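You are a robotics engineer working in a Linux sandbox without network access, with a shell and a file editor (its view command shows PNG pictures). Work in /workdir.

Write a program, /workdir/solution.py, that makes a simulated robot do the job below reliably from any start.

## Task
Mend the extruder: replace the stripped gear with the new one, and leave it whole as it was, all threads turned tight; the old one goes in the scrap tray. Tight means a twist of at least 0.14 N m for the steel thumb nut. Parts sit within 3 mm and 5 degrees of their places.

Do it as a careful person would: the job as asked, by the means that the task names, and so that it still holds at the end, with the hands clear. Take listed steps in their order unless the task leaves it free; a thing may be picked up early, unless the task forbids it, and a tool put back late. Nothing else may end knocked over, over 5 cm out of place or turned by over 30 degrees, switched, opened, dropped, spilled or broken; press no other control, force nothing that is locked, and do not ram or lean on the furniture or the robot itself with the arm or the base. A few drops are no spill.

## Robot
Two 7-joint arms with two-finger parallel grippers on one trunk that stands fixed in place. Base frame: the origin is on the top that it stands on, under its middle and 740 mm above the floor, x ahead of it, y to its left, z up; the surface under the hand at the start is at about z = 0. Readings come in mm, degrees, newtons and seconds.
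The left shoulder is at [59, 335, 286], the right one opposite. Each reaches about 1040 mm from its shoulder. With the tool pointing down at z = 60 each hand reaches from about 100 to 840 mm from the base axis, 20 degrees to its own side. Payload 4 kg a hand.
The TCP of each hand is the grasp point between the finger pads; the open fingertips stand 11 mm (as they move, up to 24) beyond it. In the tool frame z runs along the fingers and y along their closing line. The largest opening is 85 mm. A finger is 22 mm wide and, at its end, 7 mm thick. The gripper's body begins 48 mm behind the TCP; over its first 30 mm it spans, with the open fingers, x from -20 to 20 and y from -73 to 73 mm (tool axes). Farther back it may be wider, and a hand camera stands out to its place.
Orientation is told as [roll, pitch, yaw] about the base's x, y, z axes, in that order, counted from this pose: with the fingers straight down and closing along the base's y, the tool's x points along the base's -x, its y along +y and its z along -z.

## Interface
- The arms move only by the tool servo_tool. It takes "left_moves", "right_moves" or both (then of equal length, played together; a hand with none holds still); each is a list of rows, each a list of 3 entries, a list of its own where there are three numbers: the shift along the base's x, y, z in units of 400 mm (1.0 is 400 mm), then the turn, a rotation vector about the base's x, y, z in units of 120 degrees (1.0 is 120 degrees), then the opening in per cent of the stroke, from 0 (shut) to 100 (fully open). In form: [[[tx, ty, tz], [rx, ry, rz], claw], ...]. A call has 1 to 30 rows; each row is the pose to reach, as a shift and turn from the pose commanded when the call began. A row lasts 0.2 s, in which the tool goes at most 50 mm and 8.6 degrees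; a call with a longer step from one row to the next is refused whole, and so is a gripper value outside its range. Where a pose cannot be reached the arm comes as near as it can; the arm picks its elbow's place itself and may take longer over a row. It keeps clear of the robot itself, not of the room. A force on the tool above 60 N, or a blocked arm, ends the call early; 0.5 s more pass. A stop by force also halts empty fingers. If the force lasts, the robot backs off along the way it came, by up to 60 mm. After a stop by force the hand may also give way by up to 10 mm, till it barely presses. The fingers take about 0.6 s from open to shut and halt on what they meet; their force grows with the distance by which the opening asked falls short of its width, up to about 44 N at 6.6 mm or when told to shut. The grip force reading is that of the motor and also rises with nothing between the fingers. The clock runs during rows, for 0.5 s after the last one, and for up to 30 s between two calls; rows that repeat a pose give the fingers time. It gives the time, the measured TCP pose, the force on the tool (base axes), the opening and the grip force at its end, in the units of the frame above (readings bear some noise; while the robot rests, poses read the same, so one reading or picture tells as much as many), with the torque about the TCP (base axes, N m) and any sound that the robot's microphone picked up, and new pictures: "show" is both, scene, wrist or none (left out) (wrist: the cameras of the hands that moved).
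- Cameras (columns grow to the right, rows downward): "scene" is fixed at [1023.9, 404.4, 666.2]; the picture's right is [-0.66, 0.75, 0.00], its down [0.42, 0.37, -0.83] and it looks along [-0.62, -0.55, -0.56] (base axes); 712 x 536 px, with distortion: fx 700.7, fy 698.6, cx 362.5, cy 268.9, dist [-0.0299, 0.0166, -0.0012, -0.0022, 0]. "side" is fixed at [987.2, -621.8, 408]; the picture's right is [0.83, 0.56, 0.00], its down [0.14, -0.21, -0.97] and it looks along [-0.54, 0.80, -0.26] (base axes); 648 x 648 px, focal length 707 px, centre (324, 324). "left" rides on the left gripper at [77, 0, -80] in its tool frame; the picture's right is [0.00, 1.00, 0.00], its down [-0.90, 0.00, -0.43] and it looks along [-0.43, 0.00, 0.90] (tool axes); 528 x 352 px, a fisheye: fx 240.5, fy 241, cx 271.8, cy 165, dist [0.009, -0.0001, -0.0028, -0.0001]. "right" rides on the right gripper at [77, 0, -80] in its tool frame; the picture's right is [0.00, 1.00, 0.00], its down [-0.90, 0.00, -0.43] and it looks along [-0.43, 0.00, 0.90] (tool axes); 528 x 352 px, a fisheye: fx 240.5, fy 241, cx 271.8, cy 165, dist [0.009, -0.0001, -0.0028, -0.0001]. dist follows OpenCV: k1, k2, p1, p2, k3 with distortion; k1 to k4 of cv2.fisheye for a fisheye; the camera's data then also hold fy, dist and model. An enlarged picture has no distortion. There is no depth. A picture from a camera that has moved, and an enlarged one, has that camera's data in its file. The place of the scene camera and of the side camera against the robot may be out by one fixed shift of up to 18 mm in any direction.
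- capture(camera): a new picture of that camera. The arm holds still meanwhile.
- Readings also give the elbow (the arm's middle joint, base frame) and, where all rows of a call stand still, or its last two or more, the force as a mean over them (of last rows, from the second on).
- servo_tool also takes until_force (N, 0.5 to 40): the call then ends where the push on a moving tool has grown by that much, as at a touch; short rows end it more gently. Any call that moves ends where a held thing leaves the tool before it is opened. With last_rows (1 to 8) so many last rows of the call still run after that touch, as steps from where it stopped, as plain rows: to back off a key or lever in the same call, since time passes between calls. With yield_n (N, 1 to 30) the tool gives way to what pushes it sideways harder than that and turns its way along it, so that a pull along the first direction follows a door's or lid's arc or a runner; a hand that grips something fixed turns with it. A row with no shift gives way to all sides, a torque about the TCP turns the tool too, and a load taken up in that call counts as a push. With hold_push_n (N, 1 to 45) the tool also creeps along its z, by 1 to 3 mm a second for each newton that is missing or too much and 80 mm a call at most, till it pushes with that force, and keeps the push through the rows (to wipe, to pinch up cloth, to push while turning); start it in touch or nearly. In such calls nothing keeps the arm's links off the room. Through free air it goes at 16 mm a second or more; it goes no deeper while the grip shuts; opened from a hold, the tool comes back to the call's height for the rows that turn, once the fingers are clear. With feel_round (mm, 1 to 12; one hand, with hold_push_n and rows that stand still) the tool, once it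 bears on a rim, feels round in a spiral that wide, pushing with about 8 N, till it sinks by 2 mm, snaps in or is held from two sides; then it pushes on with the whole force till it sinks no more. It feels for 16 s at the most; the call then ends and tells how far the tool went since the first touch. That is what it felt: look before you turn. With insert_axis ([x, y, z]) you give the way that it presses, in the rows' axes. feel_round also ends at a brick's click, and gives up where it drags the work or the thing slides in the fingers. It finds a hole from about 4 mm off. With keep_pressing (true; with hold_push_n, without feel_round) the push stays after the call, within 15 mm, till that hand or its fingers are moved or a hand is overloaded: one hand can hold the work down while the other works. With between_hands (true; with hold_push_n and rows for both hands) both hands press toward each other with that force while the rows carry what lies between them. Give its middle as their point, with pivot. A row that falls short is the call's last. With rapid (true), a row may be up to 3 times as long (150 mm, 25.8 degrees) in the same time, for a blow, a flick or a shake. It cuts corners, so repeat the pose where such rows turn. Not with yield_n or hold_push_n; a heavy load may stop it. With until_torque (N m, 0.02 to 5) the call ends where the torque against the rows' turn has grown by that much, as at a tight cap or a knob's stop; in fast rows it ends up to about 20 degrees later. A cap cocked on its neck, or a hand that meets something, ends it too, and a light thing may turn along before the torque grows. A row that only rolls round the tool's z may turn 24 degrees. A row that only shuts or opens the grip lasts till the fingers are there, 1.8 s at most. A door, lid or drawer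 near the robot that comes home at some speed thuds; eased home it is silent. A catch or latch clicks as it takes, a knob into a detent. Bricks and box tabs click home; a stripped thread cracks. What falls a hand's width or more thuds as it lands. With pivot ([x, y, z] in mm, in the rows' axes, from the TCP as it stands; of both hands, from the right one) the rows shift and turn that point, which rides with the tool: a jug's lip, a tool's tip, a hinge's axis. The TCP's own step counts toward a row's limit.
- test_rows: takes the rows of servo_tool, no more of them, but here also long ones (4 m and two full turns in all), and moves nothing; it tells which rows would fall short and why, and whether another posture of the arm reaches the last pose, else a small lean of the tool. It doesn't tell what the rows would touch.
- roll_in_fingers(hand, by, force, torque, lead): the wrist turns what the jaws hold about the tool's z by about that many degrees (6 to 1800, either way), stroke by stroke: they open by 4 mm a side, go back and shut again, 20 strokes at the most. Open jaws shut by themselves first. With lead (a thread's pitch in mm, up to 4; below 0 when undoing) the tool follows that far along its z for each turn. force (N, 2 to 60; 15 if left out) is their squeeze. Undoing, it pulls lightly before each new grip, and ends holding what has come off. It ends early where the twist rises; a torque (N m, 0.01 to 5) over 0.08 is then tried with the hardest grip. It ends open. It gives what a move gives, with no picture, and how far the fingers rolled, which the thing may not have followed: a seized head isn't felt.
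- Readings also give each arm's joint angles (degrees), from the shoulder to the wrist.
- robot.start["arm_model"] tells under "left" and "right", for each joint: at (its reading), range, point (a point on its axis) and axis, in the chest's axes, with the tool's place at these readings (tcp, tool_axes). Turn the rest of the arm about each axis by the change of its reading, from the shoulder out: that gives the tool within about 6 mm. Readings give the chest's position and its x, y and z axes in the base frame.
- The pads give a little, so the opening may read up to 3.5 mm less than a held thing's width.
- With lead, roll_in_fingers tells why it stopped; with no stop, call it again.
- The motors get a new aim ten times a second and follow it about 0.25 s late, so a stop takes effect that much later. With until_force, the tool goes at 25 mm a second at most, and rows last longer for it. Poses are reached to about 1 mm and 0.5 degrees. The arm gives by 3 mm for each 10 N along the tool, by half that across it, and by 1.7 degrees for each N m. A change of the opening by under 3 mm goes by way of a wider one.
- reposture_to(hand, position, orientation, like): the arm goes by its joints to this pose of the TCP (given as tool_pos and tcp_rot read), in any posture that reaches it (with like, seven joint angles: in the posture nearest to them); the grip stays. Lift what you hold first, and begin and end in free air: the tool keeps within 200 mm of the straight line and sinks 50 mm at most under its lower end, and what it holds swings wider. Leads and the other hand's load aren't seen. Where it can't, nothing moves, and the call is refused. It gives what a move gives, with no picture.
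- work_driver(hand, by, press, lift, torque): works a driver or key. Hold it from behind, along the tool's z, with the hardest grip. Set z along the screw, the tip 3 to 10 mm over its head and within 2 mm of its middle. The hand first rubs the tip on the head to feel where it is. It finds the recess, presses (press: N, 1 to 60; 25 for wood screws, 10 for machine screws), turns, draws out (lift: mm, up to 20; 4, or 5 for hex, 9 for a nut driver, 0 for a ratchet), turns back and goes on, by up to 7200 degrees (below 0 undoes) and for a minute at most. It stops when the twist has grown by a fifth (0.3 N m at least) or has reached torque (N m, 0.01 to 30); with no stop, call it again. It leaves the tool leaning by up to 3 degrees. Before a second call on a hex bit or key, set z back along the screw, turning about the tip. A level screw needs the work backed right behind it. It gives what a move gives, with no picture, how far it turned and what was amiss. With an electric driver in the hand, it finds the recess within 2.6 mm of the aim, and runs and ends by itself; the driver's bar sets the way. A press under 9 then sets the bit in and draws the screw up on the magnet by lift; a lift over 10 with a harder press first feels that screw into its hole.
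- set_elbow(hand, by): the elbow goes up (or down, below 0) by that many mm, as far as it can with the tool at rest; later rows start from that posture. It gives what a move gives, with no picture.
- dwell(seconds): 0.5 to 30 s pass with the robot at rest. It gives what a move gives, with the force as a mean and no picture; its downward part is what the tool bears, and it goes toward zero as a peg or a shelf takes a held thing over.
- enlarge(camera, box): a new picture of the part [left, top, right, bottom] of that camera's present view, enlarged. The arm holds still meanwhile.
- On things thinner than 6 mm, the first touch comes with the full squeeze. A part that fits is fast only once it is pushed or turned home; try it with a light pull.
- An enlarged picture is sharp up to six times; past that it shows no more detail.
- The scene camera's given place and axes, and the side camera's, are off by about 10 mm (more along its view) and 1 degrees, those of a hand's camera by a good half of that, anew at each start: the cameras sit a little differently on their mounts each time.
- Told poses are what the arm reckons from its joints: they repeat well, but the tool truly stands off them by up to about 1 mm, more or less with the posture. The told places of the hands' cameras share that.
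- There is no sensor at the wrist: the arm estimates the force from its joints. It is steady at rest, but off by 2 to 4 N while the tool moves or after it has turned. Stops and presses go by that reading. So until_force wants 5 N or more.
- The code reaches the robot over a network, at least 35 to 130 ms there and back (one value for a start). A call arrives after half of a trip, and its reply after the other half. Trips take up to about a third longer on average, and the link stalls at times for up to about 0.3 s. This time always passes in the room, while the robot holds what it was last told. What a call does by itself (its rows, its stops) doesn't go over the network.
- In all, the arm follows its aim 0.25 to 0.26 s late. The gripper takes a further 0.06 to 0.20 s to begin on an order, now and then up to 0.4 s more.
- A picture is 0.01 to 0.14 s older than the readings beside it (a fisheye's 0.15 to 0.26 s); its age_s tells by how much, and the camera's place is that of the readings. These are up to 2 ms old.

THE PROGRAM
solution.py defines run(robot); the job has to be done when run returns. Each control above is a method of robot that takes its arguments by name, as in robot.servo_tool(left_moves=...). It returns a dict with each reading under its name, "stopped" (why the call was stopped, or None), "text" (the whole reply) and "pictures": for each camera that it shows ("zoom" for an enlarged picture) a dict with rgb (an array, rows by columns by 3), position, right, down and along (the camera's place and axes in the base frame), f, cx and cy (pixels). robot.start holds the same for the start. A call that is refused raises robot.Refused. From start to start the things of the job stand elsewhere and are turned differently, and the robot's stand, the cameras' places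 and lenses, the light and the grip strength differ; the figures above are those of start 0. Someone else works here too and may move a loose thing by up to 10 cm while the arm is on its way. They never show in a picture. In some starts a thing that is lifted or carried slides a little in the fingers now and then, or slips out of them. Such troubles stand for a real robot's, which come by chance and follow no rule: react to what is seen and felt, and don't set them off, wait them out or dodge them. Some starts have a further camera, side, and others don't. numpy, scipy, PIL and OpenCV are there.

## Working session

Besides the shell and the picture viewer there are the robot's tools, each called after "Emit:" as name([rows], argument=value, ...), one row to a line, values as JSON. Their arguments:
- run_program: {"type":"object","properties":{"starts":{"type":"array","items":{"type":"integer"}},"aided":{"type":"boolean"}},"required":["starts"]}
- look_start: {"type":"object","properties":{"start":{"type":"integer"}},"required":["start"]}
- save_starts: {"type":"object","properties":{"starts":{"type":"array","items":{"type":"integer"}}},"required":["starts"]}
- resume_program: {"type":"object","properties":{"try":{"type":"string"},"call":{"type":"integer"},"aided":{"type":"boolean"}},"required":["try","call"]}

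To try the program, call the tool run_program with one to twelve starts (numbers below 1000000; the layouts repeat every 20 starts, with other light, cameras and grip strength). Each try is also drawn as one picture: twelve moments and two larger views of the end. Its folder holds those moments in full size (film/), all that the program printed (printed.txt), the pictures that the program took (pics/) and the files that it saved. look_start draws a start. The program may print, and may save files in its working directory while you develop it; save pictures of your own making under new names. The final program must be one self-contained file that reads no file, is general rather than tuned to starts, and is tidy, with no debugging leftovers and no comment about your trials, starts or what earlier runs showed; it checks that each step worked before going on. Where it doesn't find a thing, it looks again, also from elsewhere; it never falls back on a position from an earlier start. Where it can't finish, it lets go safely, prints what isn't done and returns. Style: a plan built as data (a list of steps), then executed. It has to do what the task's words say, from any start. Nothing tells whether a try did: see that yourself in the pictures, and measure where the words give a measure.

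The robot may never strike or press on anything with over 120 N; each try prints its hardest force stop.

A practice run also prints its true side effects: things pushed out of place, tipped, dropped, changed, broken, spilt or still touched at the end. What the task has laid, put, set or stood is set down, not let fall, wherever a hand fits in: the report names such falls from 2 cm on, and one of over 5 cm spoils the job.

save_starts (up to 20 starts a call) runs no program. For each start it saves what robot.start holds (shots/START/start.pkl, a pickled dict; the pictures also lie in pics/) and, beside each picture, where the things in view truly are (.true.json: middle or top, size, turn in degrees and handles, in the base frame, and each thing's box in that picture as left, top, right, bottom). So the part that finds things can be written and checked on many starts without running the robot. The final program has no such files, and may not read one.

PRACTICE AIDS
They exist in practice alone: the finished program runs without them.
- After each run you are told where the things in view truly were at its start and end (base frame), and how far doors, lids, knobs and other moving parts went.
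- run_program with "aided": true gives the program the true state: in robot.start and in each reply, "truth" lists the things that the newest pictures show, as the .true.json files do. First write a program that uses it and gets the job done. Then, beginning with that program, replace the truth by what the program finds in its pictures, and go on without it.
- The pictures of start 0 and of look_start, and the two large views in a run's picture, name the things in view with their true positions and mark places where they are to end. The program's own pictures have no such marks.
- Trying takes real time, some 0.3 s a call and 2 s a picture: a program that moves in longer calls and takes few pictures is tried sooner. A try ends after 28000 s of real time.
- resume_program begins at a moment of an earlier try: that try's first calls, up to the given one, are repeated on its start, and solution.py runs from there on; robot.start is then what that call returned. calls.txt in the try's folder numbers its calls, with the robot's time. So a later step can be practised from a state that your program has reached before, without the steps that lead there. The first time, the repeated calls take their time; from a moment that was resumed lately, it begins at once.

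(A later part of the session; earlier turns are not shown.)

View /tmp/m0.png

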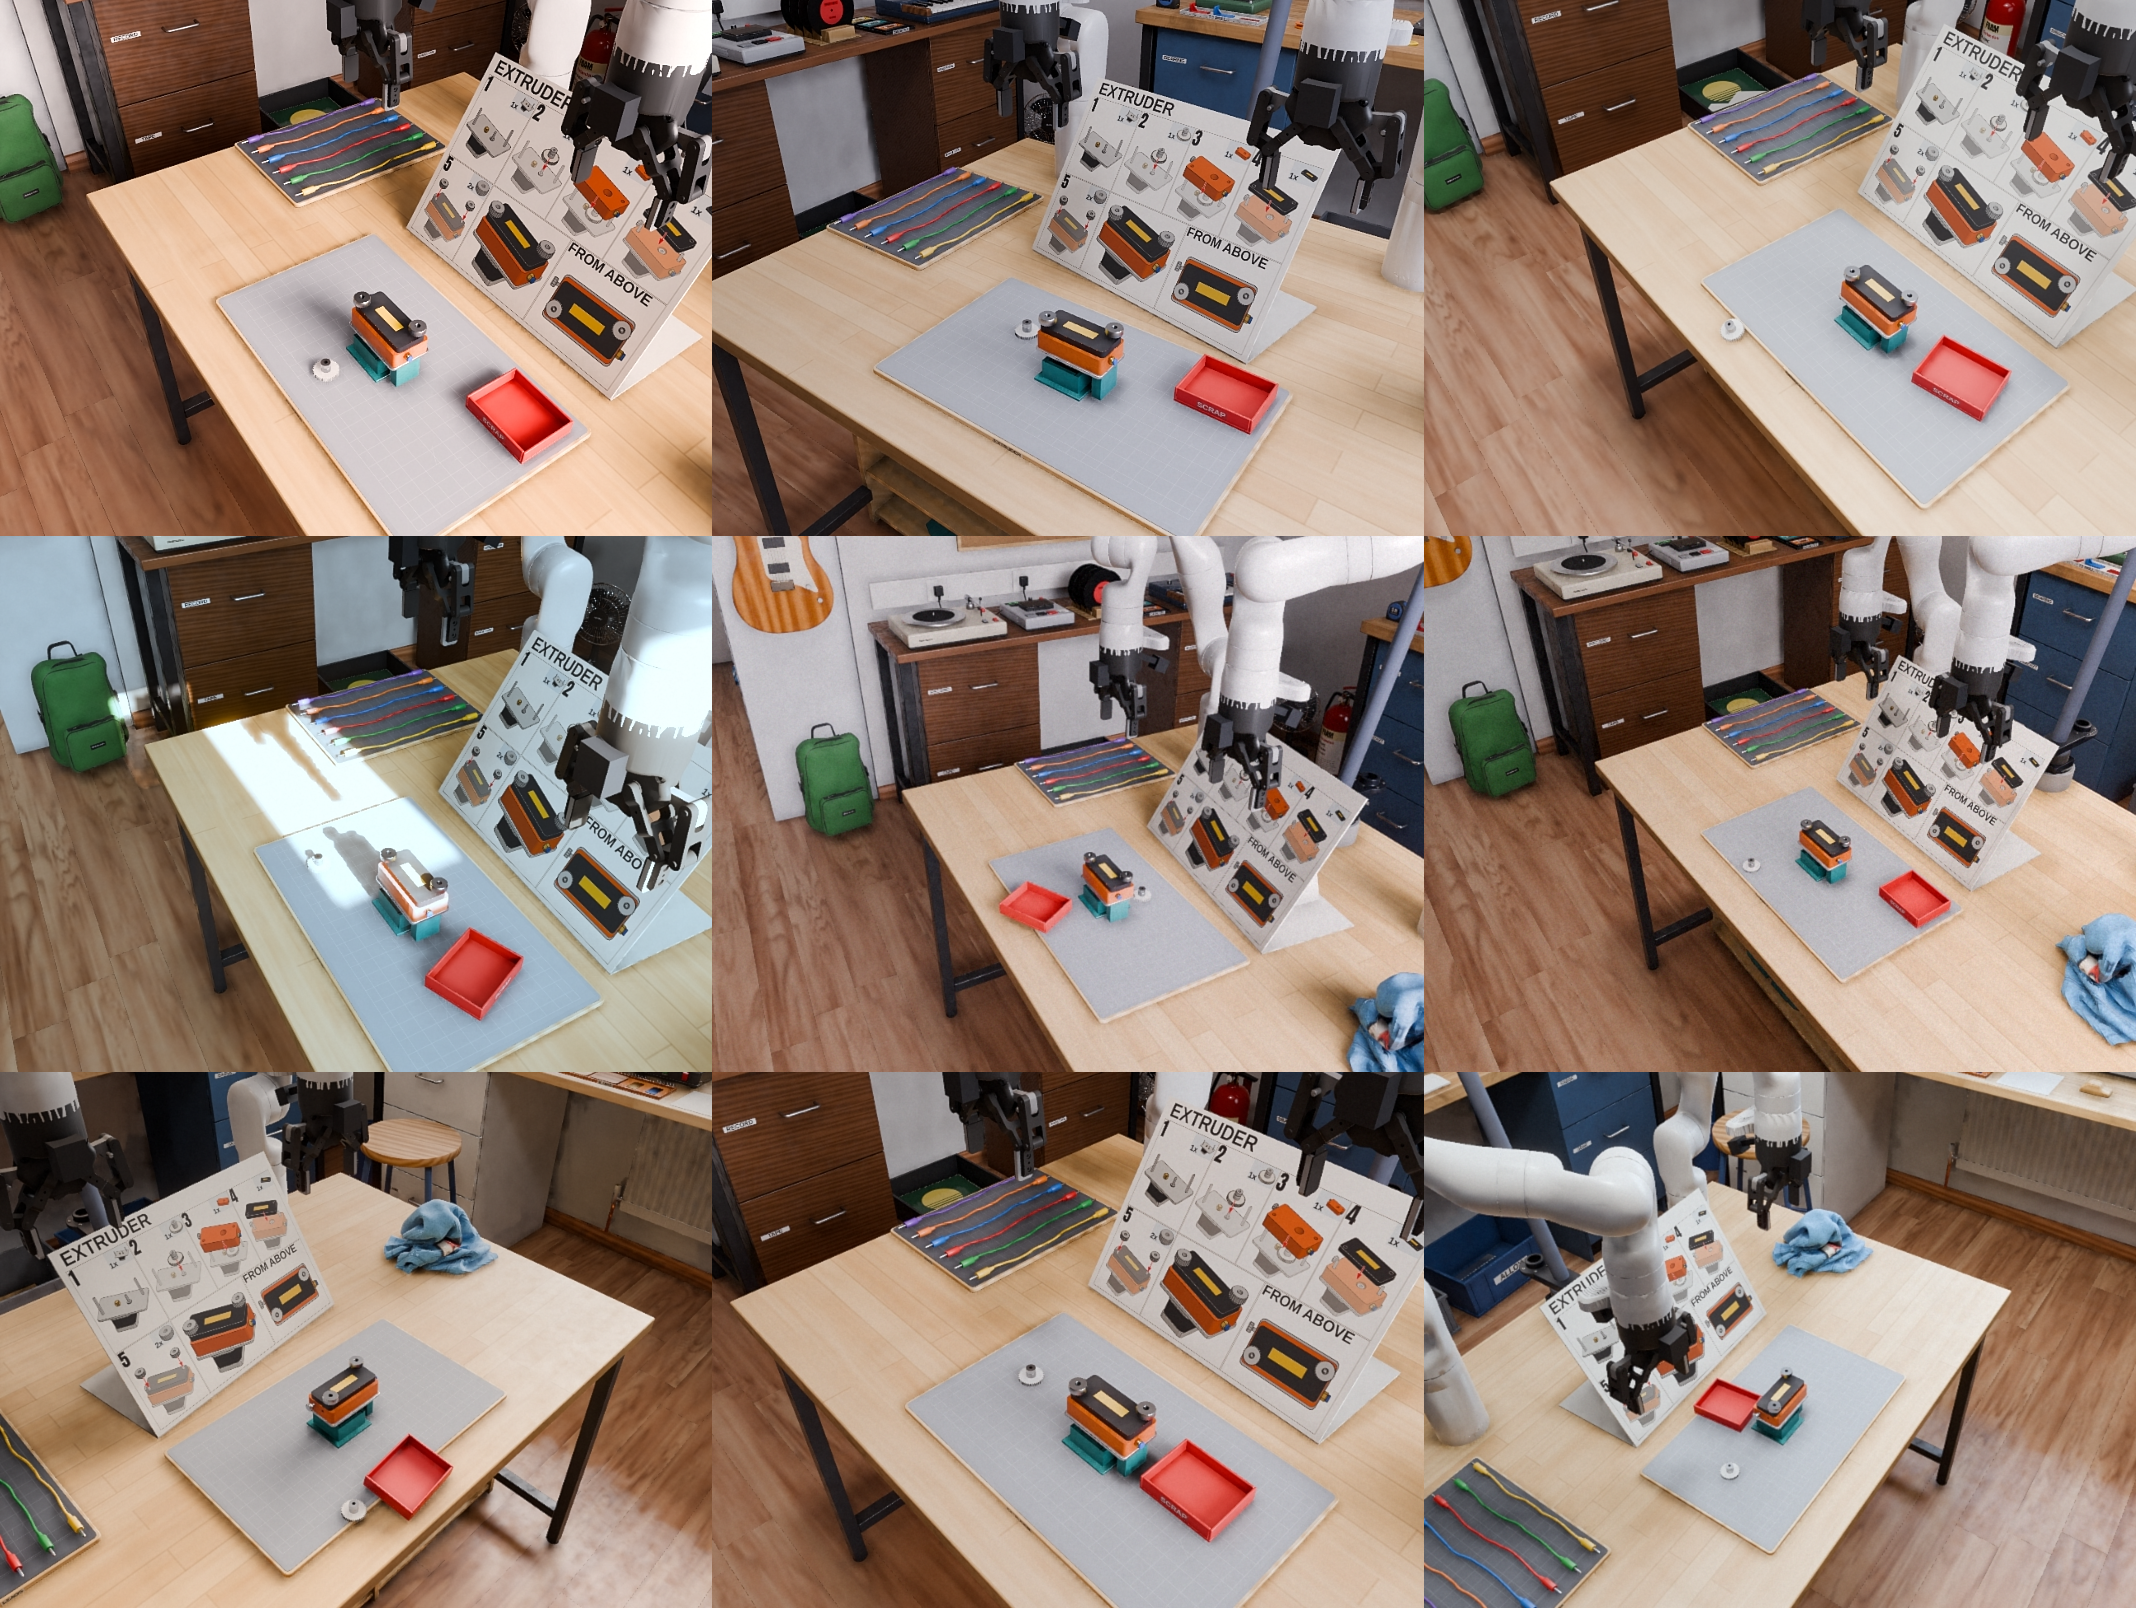

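```bash
cd /workdir; grep -h -o '"name": "new gear"[^}]*' shots/{3,17,13,7,10}/pics/000_scene.true.json; python3 -c "
import json
for s in (3,17,13,7,10):
  d=json.load(open(f'shots/{s}/pics/000_scene.true.json'))
  print(s,[t for t in d['things'] if t['name'] in ('new gear','scrap tray')])
"
cat > solution.py <<'E'
import numpy as np
def run(robot):
    print(robot.start.get('truth'))
    robot.enlarge(camera='scene', box=[50,130,200,260])
    robot.enlarge(camera='scene', box=[170,90,320,220])
    robot.enlarge(camera='scene', box=[110,190,330,350])
    robot.enlarge(camera='scene', box=[290,275,400,385])
    r=robot.enlarge(camera='scene', box=[320,400,390,470])
    print(r['text'])
    print({k:v for k,v in r['pictures']['zoom'].items() if k!='rgb'}, r['pictures']['zoom']['rgb'].shape)
    print([a for a in dir(robot) if not a.startswith('_')])
E
```

```text
"name": "new gear", "centre": [697.0, -70.0, 14.0], "size": [34.0, 34.0, 18.0], "yaw": 88.0, "tilt": 16, "foot_top_z": [0.0, 27.0], "box": [296, 318, 320, 341]
"name": "new gear", "centre": [643.0, -241.0, 14.0], "size": [34.0, 34.0, 18.0], "yaw": -144.0, "tilt": 19, "foot_top_z": [-2.0, 31.0], "box": [276, 280, 299, 301]
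"name": "new gear", "centre": [670.0, -131.0, 9.0], "size": [34.0, 34.0, 18.0], "yaw": 46.0, "tilt": 0, "foot_top_z": [0.0, 19.0], "box": [290, 338, 313, 358]
"name": "new gear", "centre": [719.0, -56.0, 18.0], "size": [34.0, 34.0, 18.0], "yaw": -149.0, "tilt": 0, "foot_top_z": [9.0, 28.0], "box": [341, 427, 367, 451]
"name": "new gear", "centre": [725.0, -226.0, 18.0], "size": [34.0, 34.0, 18.0], "yaw": -166.0, "tilt": 0, "foot_top_z": [9.0, 28.0], "box": [289, 321, 312, 341]
3 [{'name': 'new gear', 'centre': [697.0, -70.0, 14.0], 'size': [34.0, 34.0, 18.0], 'yaw': 88.0, 'tilt': 16, 'foot_top_z': [0.0, 27.0], 'box': [296, 318, 320, 341]}, {'name': 'scrap tray', 'top': [515.0, 185.0, 13.0], 'size': [92.0, 72.0], 'yaw': 104.0}, {'name': 'scrap tray', 'centre': [515.0, 185.0, 20.0], 'size': [100.0, 80.0, 22.0], 'yaw': 104.0, 'tilt': 0, 'foot_top_z': [9.0, 31.0], 'box': [487, 334, 588, 422]}]
17 [{'name': 'new gear', 'centre': [643.0, -241.0, 14.0], 'size': [34.0, 34.0, 18.0], 'yaw': -144.0, 'tilt': 19, 'foot_top_z': [-2.0, 31.0], 'box': [276, 280, 299, 301]}, {'name': 'scrap tray', 'top': [415.0, 115.0, 13.0], 'size': [92.0, 72.0], 'yaw': 90.0}, {'name': 'scrap tray', 'centre': [415.0, 115.0, 20.0], 'size': [100.0, 80.0, 22.0], 'yaw': 90.0, 'tilt': 0, 'foot_top_z': [9.0, 31.0], 'box': [511, 356, 611, 446]}]
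13 [{'name': 'new gear', 'centre': [670.0, -131.0, 9.0], 'size': [34.0, 34.0, 18.0], 'yaw': 46.0, 'tilt': 0, 'foot_top_z': [0.0, 19.0], 'box': [290, 338, 313, 358]}, {'name': 'scrap tray', 'top': [415.0, 115.0, 13.0], 'size': [92.0, 72.0], 'yaw': 90.0}, {'name': 'scrap tray', 'centre': [415.0, 115.0, 20.0], 'size': [100.0, 80.0, 22.0], 'yaw': 90.0, 'tilt': 0, 'foot_top_z': [9.0, 31.0], 'box': [496, 360, 593, 438]}]
7 [{'name': 'new gear', 'centre': [719.0, -56.0, 18.0], 'size': [34.0, 34.0, 18.0], 'yaw': -149.0, 'tilt': 0, 'foot_top_z': [9.0, 28.0], 'box': [341, 427, 367, 451]}, {'name': 'scrap tray', 'top': [733.0, 35.0, 13.0], 'size': [92.0, 72.0], 'yaw': -84.0}]
10 [{'name': 'new gear', 'centre': [725.0, -226.0, 18.0], 'size': [34.0, 34.0, 18.0], 'yaw': -166.0, 'tilt': 0, 'foot_top_z': [9.0, 28.0], 'box': [289, 321, 312, 341]}, {'name': 'scrap tray', 'top': [534.0, 22.0, 13.0], 'size': [92.0, 72.0], 'yaw': -77.0}, {'name': 'scrap tray', 'centre': [534.0, 22.0, 20.0], 'size': [100.0, 80.0, 22.0], 'yaw': -77.0, 'tilt': 0, 'foot_top_z': [9.0, 31.0], 'box': [455, 361, 555, 444]}]
```

Emit:
run_program(starts=[7], aided=true)

```text
start 7: the program ran to its end; ended at 0 s after 5 calls; force stops 0; side effects: none; picture: runs/002_start7/film.png
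truly, at the start (base frame, mm): new gear middle [719.0, -56.0, 18.0], turned -149.0 degrees; gear housing middle [590.0, 49.0, 66.0], turned 90.0 degrees; housing cover middle [590.0, 50.0, 81.0], turned 90.0 degrees; steel thumb nut middle [604.0, 11.0, 92.0], turned 90.0 degrees; steel thumb nut middle [576.0, 89.0, 92.0], turned 90.0 degrees; scrap tray top [733.0, 35.0, 13.0], turned -84.0 degrees; extruder leaflet middle [294.0, 26.0, 133.0], turned 99.0 degrees; extruder motor middle [590.0, 50.0, 53.0], turned 90.0 degrees; extruder project board middle [590.0, 50.0, 25.0], turned 90.0 degrees; yellow patch plug middle [488.0, -328.0, 14.0], turned 90.0 degrees; yellow patch lead middle [355.0, -328.0, 12.0]; yellow patch plug middle [222.0, -328.0, 14.0], turned 90.0 degrees; patch lead board middle [355.0, -428.0, 5.0], turned 90.0 degrees; blue t-shirt middle [373.0, 523.0, 34.0], its own corners (two of the hem, then the upper outer ends) [[374.0, 592.0, 2.0], [373.0, 536.0, 1.0], [280.0, 495.0, 1.0], [455.0, 582.0, 5.0]], the middle of its top edge [368.0, 432.0, 2.0], 21% lying open
truly, at the end (base frame, mm): new gear middle [719.0, -56.0, 18.0], turned -149.0 degrees; gear housing middle [590.0, 49.0, 66.0], turned 90.0 degrees; housing cover middle [590.0, 50.0, 81.0], turned 90.0 degrees; steel thumb nut middle [604.0, 11.0, 92.0], turned 90.0 degrees; steel thumb nut middle [576.0, 89.0, 92.0], turned 90.0 degrees; scrap tray top [733.0, 35.0, 13.0], turned -84.0 degrees; extruder leaflet middle [294.0, 26.0, 133.0], turned 99.0 degrees; extruder motor middle [590.0, 50.0, 53.0], turned 90.0 degrees; extruder project board middle [590.0, 50.0, 25.0], turned 90.0 degrees; yellow patch plug middle [488.0, -328.0, 14.0], turned 90.0 degrees;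 yellow patch lead middle [355.0, -328.0, 12.0]; yellow patch plug middle [222.0, -328.0, 14.0], turned 90.0 degrees; patch lead board middle [355.0, -428.0, 5.0], turned 90.0 degrees; blue t-shirt middle [373.0, 523.0, 34.0], its own corners (two of the hem, then the upper outer ends) [[374.0, 592.0, 2.0], [373.0, 536.0, 1.0], [280.0, 495.0, 1.0], [455.0, 582.0, 5.0]], the middle of its top edge [368.0, 432.0, 2.0], 21% lying open
[{'name': 'new gear', 'centre': [719.0, -56.0, 18.0], 'size': [34.0, 34.0, 18.0], 'yaw': -149.0, 'tilt': 0, 'foot_top_z': [9.0, 28.0]}, {'name': 'gear housing', 'centre': [590.0, 49.0, 66.0], 'size': [116.0, 52.0, 22.0], 'yaw': 90.0, 'tilt': 0, 'foot_top_z': [55.0, 77.0]}, {'name': 'housing cover', 'centre': [590.0, 50.0, 81.0], 'size': [94.0, 42.0, 9.0], 'yaw': 90.0, 'tilt': 0, 'foot_top_z': [77.0, 86.0]}, {'name': 'steel thumb nut', 'centre': [604.0, 11.0, 92.0], 'size': [22.0, 22.0, 13.0], 'yaw': 90.0, 'tilt': 0, 'foot_top_z': [86.0, 99.0]}, {'name': 'steel thumb nut', 'centre': [576.0, 89.0, 92.0], 'size': [22.0, 22.0, 13.0], 'yaw': 90.0, 'tilt': 0, 'foot_top_z': [86.0, 99.0]}, {'name': 'scrap tray', 'top': [733.0, 35.0, 13.0], 'size': [92.0, 72.0], 'yaw': -84.0}, {'name': 'extruder leaflet', 'centre': [294.0, 26.0, 133.0], 'size': [420.0, 193.0, 265.0], 'yaw': 99.0, 'tilt': 0, 'foot_top_z': [0.0, 265.0]}, {'name': 'extruder motor', 'centre': [590.0, 50.0, 53.0], 'size': [98.0, 58.0, 80.0], 'yaw': 90.0, 'tilt': 0, 'foot_top_z': [13.0, 93.0]}, {'name': 'extruder project board', 'centre': [590.0, 50.0, 25.0], 'size': [460.0, 280.0, 50.0], 'yaw': 90.0, 'tilt': 0, 'foot_top_z': [0.0, 51.0]}, {'name': 'yellow patch plug', 'centre': [488.0, -328.0, 14.0], 'size': [11.0, 11.0, 46.0], 'yaw': 90.0, 'tilt': 90, 'foot_top_z': [8.0, 21.0]}, {'name': 'yellow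 patch lead', 'centre': [355.0, -328.0, 12.0], 'corners': [[243.0, -328.0, 15.0], [467.0, -328.0, 15.0], [467.0, -328.0, 15.0], [243.0, -328.0, 15.0]], 'top_z': 15.0}, {'name': 'yellow patch plug', 'centre': [222.0, -328.0, 14.0], 'size': [11.0, 11.0, 46.0], 'yaw': 90.0, 'tilt': 90, 'foot_top_z': [8.0, 21.0]}, {'name': 'patch lead board', 'centre': [355.0, -428.0, 5.0], 'size': [235.0, 330.0, 9.0], 'yaw': 90.0, 'tilt': 0, 'foot_top_z': [0.0, 9.0]}, {'name': 'blue t-shirt', 'centre': [373.0, 523.0, 34.0], 'corners': [[349.0, 421.0, 2.0], [476.0, 599.0, 6.0], [393.0, 631.0, 13.0], [264.0, 534.0, 9.0]], 'top_z': 120.0, 'own_corners': [[374.0, 592.0, 2.0], [373.0, 536.0, 1.0], [280.0, 495.0, 1.0], [455.0, 582.0, 5.0]], 'lies_open': 0.21, 'neck': [368.0, 432.0, 2.0]}]
7.62 times; it has an f, cx and cy of its own
{'position': array([1104.5, -429.4,  740.5]), 'right': array([0.7008, 0.7134, 0.    ]), 'down': array([ 0.4569, -0.4489, -0.768 ]), 'along': array([-0.5478,  0.5382, -0.6405]), 'f': 5080.0, 'cx': 412.3, 'cy': -1003.4, 'age_s': 0.071} (539, 712, 3)
['Refused', 'start']
```

```bash
cd /workdir; ls -R runs/002_start7 | head -50; cat runs/002_start7/calls.txt; cat > mont.py <<'E'
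import sys
from PIL import Image, ImageDraw
def mont(files,out,cols=3,w=None):
    ims=[Image.open(f).convert('RGB') for f in files]
    if w: ims=[i.resize((w,int(i.height*w/i.width)),Image.LANCZOS) for i in ims]
    W=max(i.width for i in ims);H=max(i.height for i in ims)
    rows=(len(ims)+cols-1)//cols
    M=Image.new('RGB',(W*cols,H*rows))
    for k,i in enumerate(ims):
        d=ImageDraw.Draw(i); d.text((3,3),'/'.join(files[k].split('/')[-3:]),fill=(255,255,0))
        M.paste(i,(W*(k%cols),H*(k//cols)))
    M.save(out)
if __name__=='__main__':
    mont(sys.argv[4:],sys.argv[1],int(sys.argv[2]),int(sys.argv[3]) or None)
E
python3 mont.py /tmp/m.png 3 0 runs/002_start7/pics/*zoom*.png
```

```text
runs/002_start7:
calls.txt
film
film.png
pics
printed.txt
solution.py

runs/002_start7/film:
00_0s.png
01_0s.png
02_0s.png
03_0s.png
04_0s.png
05_0s.png
06_0s.png
07_0s.png
08_0s.png
09_0s.png
10_0s.png
11_0s.png

runs/002_start7/pics:
000_left.json
000_left.png
000_right.json
000_right.png
000_scene.json
000_scene.png
000_side.json
000_side.png
001_zoom.json
001_zoom.png
002_zoom.json
002_zoom.png
003_zoom.json
003_zoom.png
004_zoom.json
004_zoom.png
005_zoom.json
005_zoom.png
1 0.1 s enlarge
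2 0.1 s enlarge
3 0.2 s enlarge
4 0.3 s enlarge
5 0.3 s enlarge
```

View /tmp/m.png

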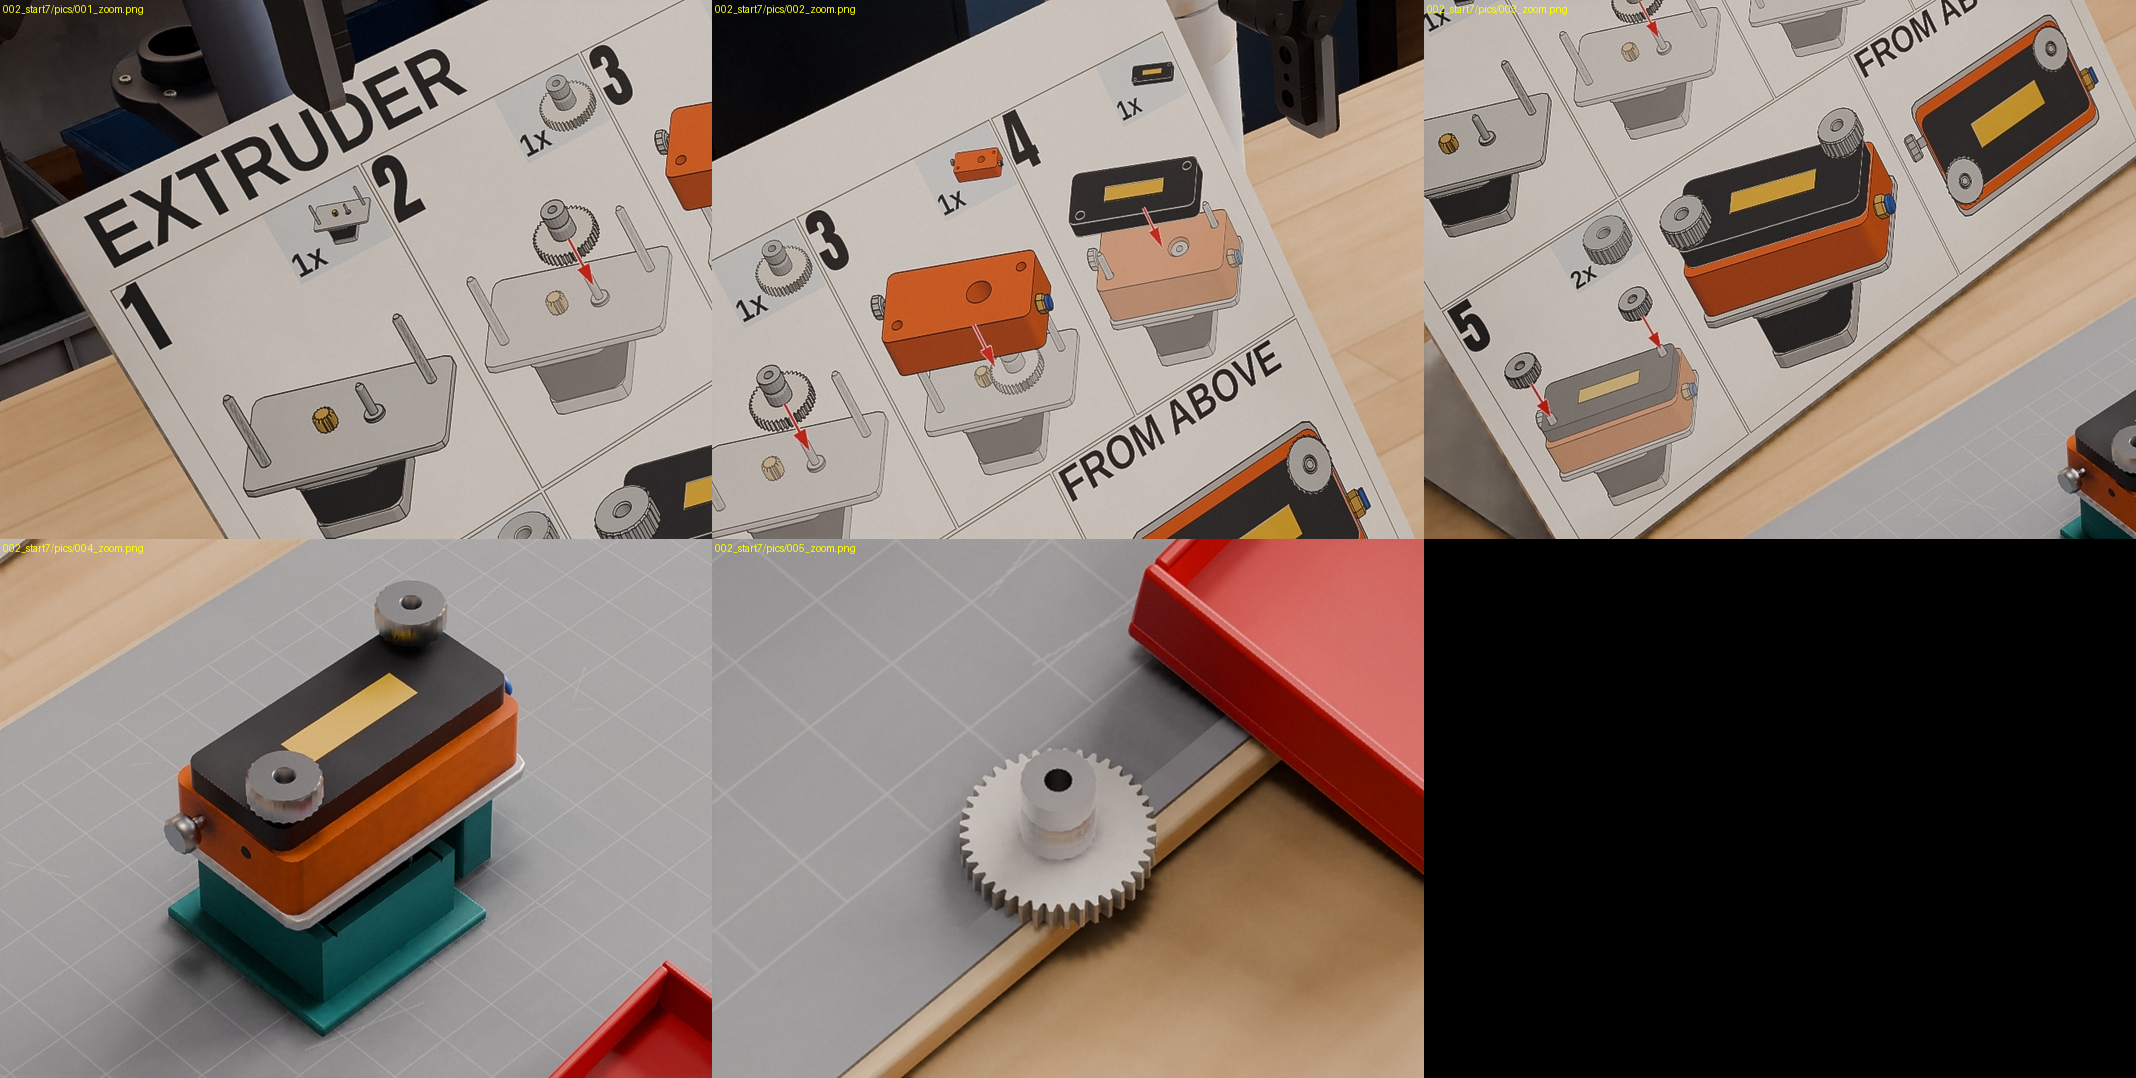

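```bash
cd /workdir; python3 -c "
import pickle,numpy as np
np.set_printoptions(precision=3,suppress=True,linewidth=200)
for s in range(20):
    st=pickle.load(open(f'shots/{s}/start.pkl','rb'))
    for h in ['left','right'][:1+(s<3)]:
        p=st['pictures'][h]
        print(s,h,p['position']-st[h+'_tool_pos'],p['along'],p['f'],p['cx'],p['cy'],p.get('model'),p['rgb'].shape,st[h+'_joint angles'][6], st['pictures']['scene']['f'],st['pictures']['scene']['rgb'].shape, st['pictures']['side']['position'])
"; python3 mont.py /tmp/m.png 4 0 shots/{1,2,3,4,5,6,8,10,11,12,13,14,15,16,17,18}/pics/000_right.png
```

```text
0 left [-76.8   0.1  80.1] [ 0.43  -0.002 -0.903] 240.5 271.8 165.0 fisheye (352, 528, 3) 149.1 700.7 (536, 712, 3) [ 987.2 -621.8  408. ]
0 right [-77.   -0.2  80.2] [ 0.431 -0.001 -0.902] 240.5 271.8 165.0 fisheye (352, 528, 3) 140.4 700.7 (536, 712, 3) [ 987.2 -621.8  408. ]
1 left [-76.9  -0.2  79.5] [ 0.43  -0.001 -0.903] 240.5 271.8 165.0 fisheye (352, 528, 3) 136.4 700.7 (536, 712, 3) [986.6 980.  422.9]
1 right [-77.6  -0.4  80.2] [ 0.431  0.001 -0.902] 240.5 271.8 165.0 fisheye (352, 528, 3) 139.7 700.7 (536, 712, 3) [986.6 980.  422.9]
2 left [-77.   -0.1  80. ] [ 0.43  -0.001 -0.903] 240.5 271.8 165.0 fisheye (352, 528, 3) 153.6 700.7 (536, 712, 3) [1205.5 -782.1  647.1]
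2 right [-76.4   0.1  80.2] [ 0.431 -0.001 -0.902] 240.5 271.8 165.0 fisheye (352, 528, 3) 141.1 700.7 (536, 712, 3) [1205.5 -782.1  647.1]
3 left [-77.    0.1  79.9] [ 0.43  -0.    -0.903] 240.5 271.8 165.0 fisheye (352, 528, 3) 150.1 695.3 (536, 712, 3) [1067.6 -571.1  492.5]
4 left [-76.8  -0.4  79.4] [ 0.43  -0.    -0.903] 240.5 271.8 165.0 fisheye (352, 528, 3) 137.8 700.7 (536, 712, 3) [1219.5 -824.6  577.1]
5 left [-76.8  -0.1  79.8] [ 0.429 -0.003 -0.903] 240.5 271.8 165.0 fisheye (352, 528, 3) 140.9 700.7 (536, 712, 3) [ 778.9 -692.3  498. ]
6 left [-77.3   0.   79.7] [ 0.43  -0.002 -0.903] 240.5 271.8 165.0 fisheye (352, 528, 3) 139.6 700.7 (536, 712, 3) [1045.2 -680.7  421.2]
7 left [-76.6  -0.4  79.5] [ 0.43   0.003 -0.903] 240.5 271.8 165.0 fisheye (352, 528, 3) 147.1 666.9 (536, 712, 3) [1556.2 -735.5  387.6]
8 left [-76.8  -0.2  79.7] [ 0.43   0.    -0.903] 240.5 271.8 165.0 fisheye (352, 528, 3) 145.9 700.7 (536, 712, 3) [ 965.6 -650.3  337.2]
9 left [-76.7   0.3  80.1] [ 0.429 -0.002 -0.903] 240.5 271.8 165.0 fisheye (352, 528, 3) 145.2 700.7 (536, 712, 3) [1035.  -602.   391.5]
10 left [-77.   0.  80.] [ 0.428  0.001 -0.904] 240.5 271.8 165.0 fisheye (352, 528, 3) 137.3 677.8 (536, 712, 3) [1014.3 -786.8  381.9]
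11 left [-77.2   0.2  79.6] [ 0.431  0.001 -0.902] 240.5 271.8 165.0 fisheye (352, 528, 3) 145.0 700.7 (536, 712, 3) [1074.9 -492.9  452.9]
12 left [-77.1   0.2  79.7] [ 0.43  -0.001 -0.903] 240.5 271.8 165.0 fisheye (352, 528, 3) 151.8 657.7 (536, 712, 3) [1177.1  913.6  572. ]
13 left [-76.9   0.3  79.8] [ 0.429 -0.003 -0.903] 240.5 271.8 165.0 fisheye (352, 528, 3) 140.8 625.3 (536, 712, 3) [1147.  -626.8  314.1]
14 left [-76.9   0.1  79.7] [ 0.431 -0.001 -0.902] 240.5 271.8 165.0 fisheye (352, 528, 3) 142.3 700.7 (536, 712, 3) [1322.4  689.6  407.5]
15 left [-77.   -0.4  79.9] [ 0.429  0.    -0.903] 240.5 271.8 165.0 fisheye (352, 528, 3) 158.5 616.8 (536, 712, 3) [1261.3 -458.1  362.9]
16 left [-76.8   0.1  79.7] [ 0.43  -0.002 -0.903] 240.5 271.8 165.0 fisheye (352, 528, 3) 140.9 700.7 (536, 712, 3) [1027.6 -671.5  434.7]
17 left [-77.2  -0.1  79.7] [ 0.43  -0.    -0.903] 240.5 271.8 165.0 fisheye (352, 528, 3) 143.3 673.9 (536, 712, 3) [1143.1 -511.   520.2]
18 left [-77.   -0.7  79.8] [ 0.431  0.002 -0.902] 240.5 271.8 165.0 fisheye (352, 528, 3) 139.3 700.7 (536, 712, 3) [ 988.8 -686.4  486.1]
19 left [-77.9   0.   79.5] [ 0.426  0.002 -0.905] 240.5 271.8 165.0 fisheye (352, 528, 3) 146.4 560.2 (536, 712, 3) [950.1 639.4 458.7]
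```

View /tmp/m.png

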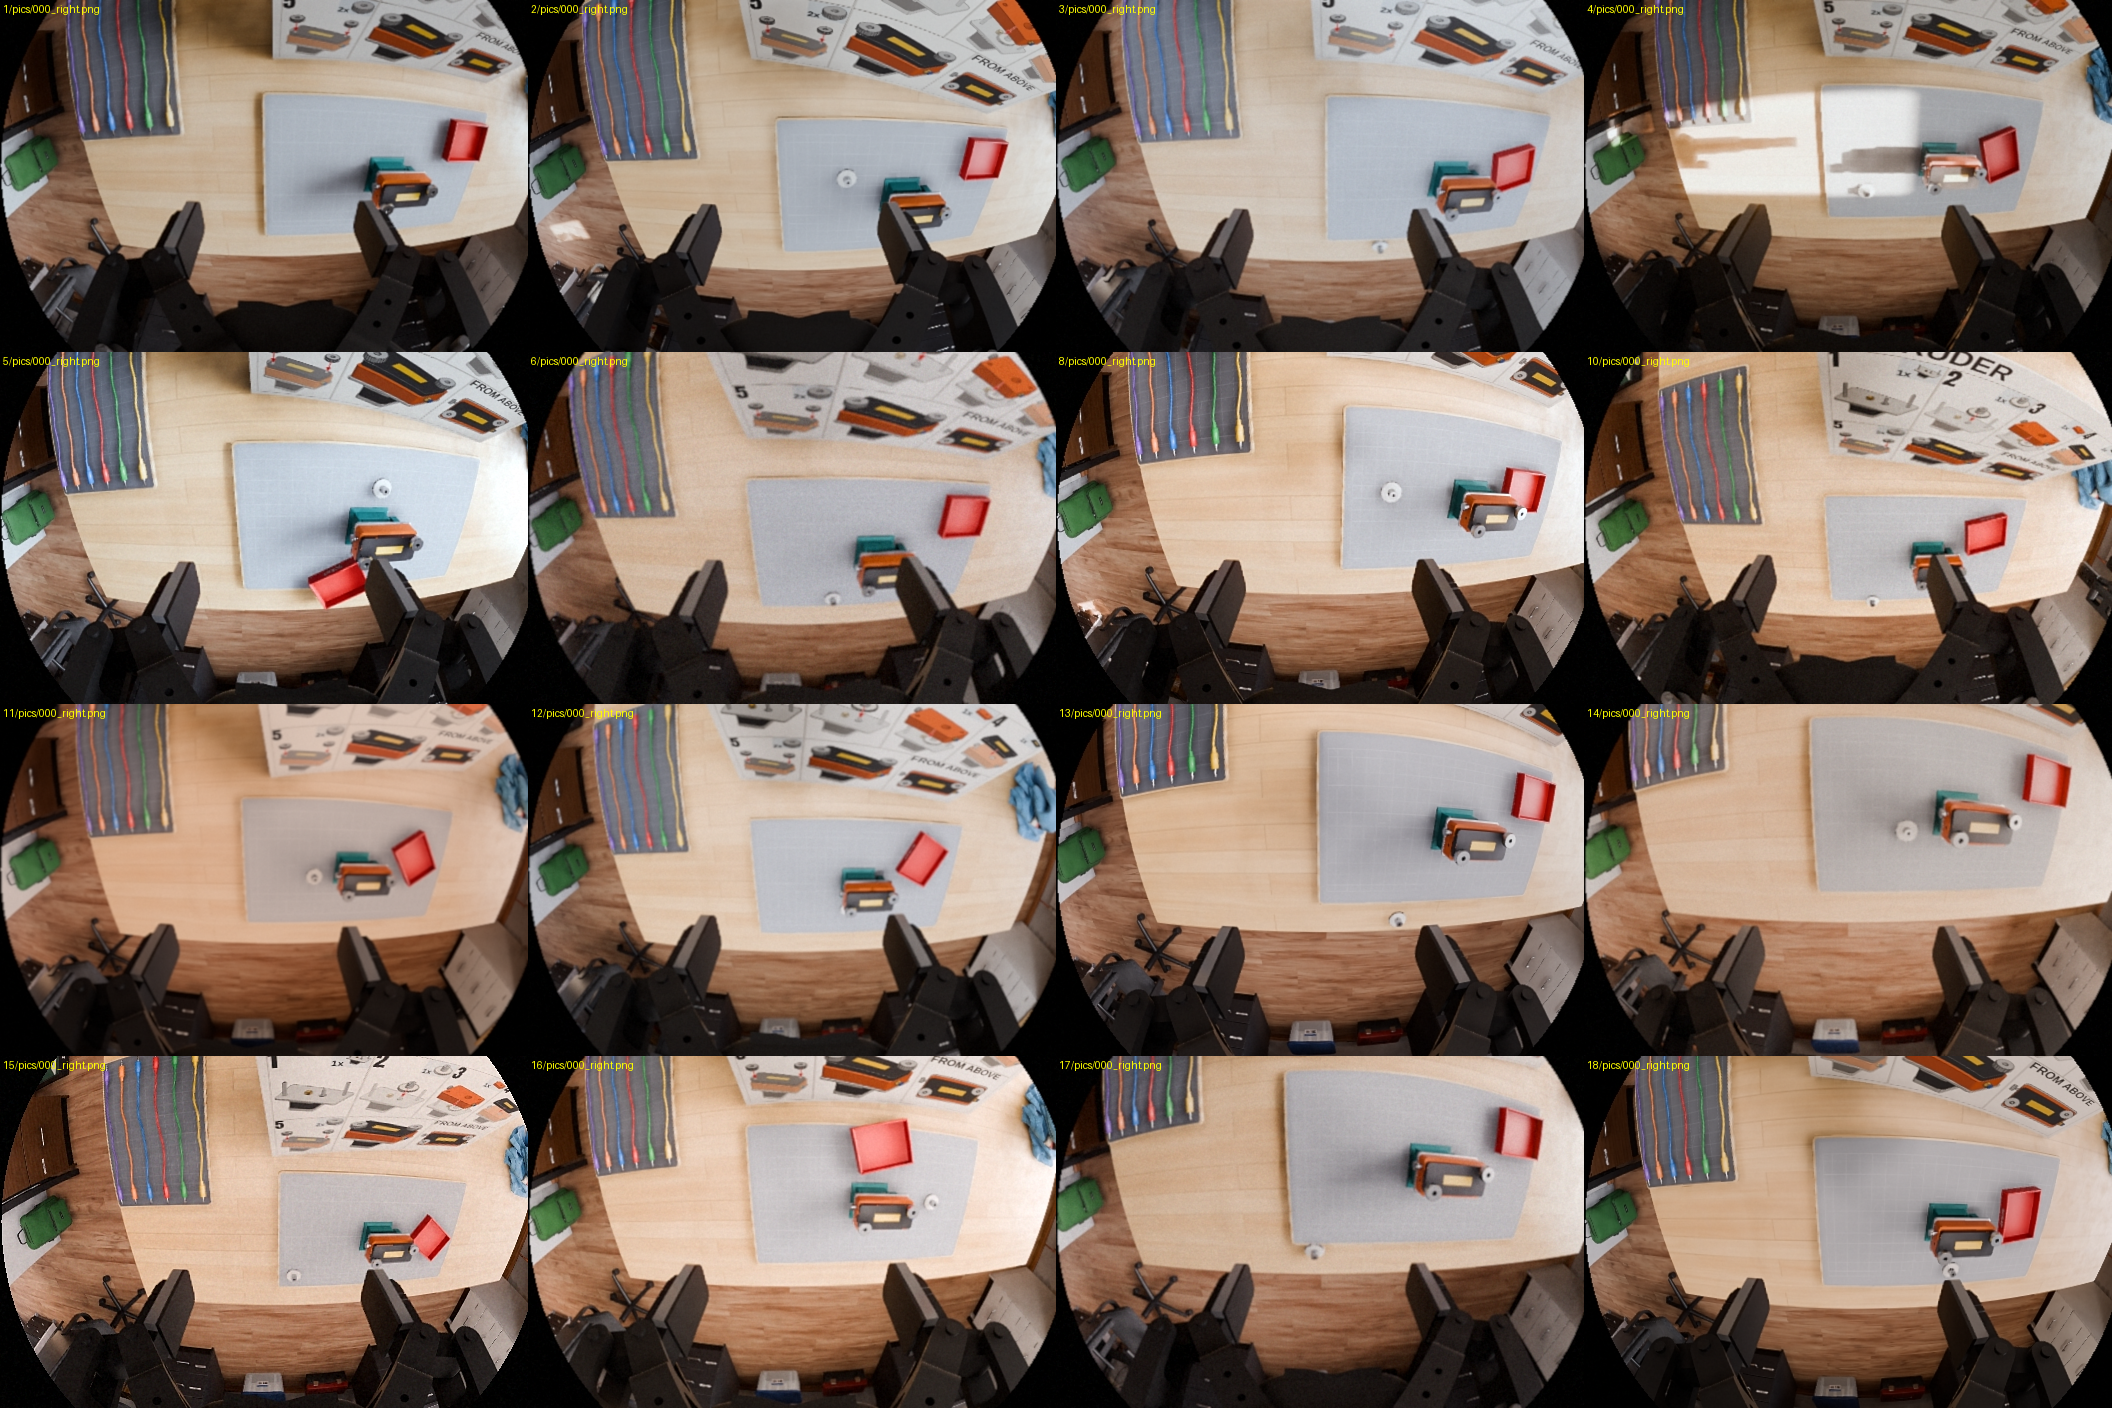

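```bash
cd /workdir; cat > base.py <<'E'
import numpy as np, cv2, json
from scipy.spatial.transform import Rotation as Rot
R0=np.diag([-1.,1,-1])
def Ryaw(y): return Rot.from_euler('z',y,degrees=True).as_matrix()@R0
class Arm:
    def __init__(s,robot,hand):
        s.r=robot;s.h=hand;s.take(robot.start);s.claw=min(100,s.opening/0.85);s.sync()
    def take(s,r):
        h=s.h
        s.last=r;s.p=np.array(r[h+'_tool_pos']);s.rpy=np.array(r[h+'_tcp_rot'])
        s.R=Rot.from_euler('xyz',s.rpy,degrees=True).as_matrix()@R0
        s.opening=r[h+'_opening'];s.F=np.array(r[h+'_force']);s.T=np.array(r[h+'_torque'])
        return r
    def sync(s): s.cp=s.p.copy();s.cR=s.R.copy()
    def log(s,tag):
        r=s.last;h=s.h
        extra=[l for l in r['text'].split('\n') if not l.startswith(('left_','right_','chest','t:'))]
        print(tag,'t',r['t'],s.p,s.rpy,'F',s.F,'T',s.T,'op',s.opening,r[h+'_grip_force'],'j7',r[h+'_joint angles'][6],r['stopped'],extra)
    def move(s,p=None,yaw=None,R=None,claw=None,step=40,hold=0,tag=None,**kw):
        p=s.cp if p is None else np.array(p,float)
        if R is None: R=s.cR if yaw is None else Ryaw(yaw)
        if claw is not None: s.claw=claw
        d=p-s.cp; rv=Rot.from_matrix(R@s.cR.T).as_rotvec(degrees=True)
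        n=int(max(1,np.ceil(np.linalg.norm(d)/step),np.ceil(np.linalg.norm(rv)/8.3)))
        rows=[[list(d*k/n/400),list(rv*k/n/120),s.claw] for k in list(range(1,n+1))+[n]*hold]
        r=s.take(s.r.servo_tool(**{s.h+'_moves':rows},**kw))
        s.cp=p.copy();s.cR=R
        if r['stopped'] or 'hold_push_n' in kw: s.sync()
        if tag: s.log(tag)
        return r
    def grip(s,mm,tag=None): return s.move(claw=mm/0.85,tag=tag)
    def zoom(s,P,half):
        P=np.array(P,float)
        c=s.p+s.R@np.array([77,0,-80.]); A=np.array([[0,1,0],[-.9027,0,-.4303],[-.4303,0,.9027]])@s.R.T
        v=A@(P-c); th=np.arctan2(np.hypot(v[0],v[1]),v[2]); u=v[:2]/np.hypot(v[0],v[1])*th*240.7+[271.8,165]
        h=half/np.linalg.norm(v)*240
        return s.r.enlarge(camera=s.h,box=[int(max(0,u[0]-1.5*h)),int(max(0,u[1]-h)),int(min(528,u[0]+1.5*h)),int(min(352,u[1]+h))])
def truth(r,name): return [t for t in r['truth'] if t['name']==name and 'centre' in t]
def ptruth(r):
    for t in r['truth']:
        if any(k in t['name'] for k in ('gear','nut','cover')): print('   ',t['name'],t.get('centre'),t.get('size'),t.get('yaw'),t.get('tilt'),t.get('foot_top_z'))
E
cat base.py > solution.py; cat >> solution.py <<'E'
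def run(robot):
    a=Arm(robot,'right')
    E=np.array(truth(robot.start,'extruder motor')[0]['centre']);E[2]=0
    a.move(E+[0,0,250],yaw=0,tag='over',show='wrist')
    a.move(E+[40,0,160],yaw=0,tag='over',show='wrist')
    a.zoom(E+[0,0,90],45)
    a.move(E+[0,-40,160],yaw=-90,tag='over',show='wrist')
    a.zoom(E+[0,0,90],60)
    a.move(E+[-40,0,160],yaw=-179,tag='over',show='wrist')
    a.zoom(E+[0,0,90],45)
    N=E+[14,-39,0]
    a.move(N+[0,0,150],yaw=-90,claw=45,tag='over',show='wrist')
    a.move(N+[0,0,112],tag='down',step=10,until_force=8,show='wrist')
    a.grip(18,tag='grip')
    a.zoom(N+[0,0,95],25)
    for k in range(4):
        r=a.take(robot.roll_in_fingers(hand='right',by=-720,force=30,lead=-0.8));a.sync();a.log('roll')
        print({k:v for k,v in r.items() if not k.startswith(('left','right','chest','text','truth'))})
        ptruth(a.zoom(N+[0,0,95],25))
        if a.opening<23: break
E
```

```text
(no output)
```

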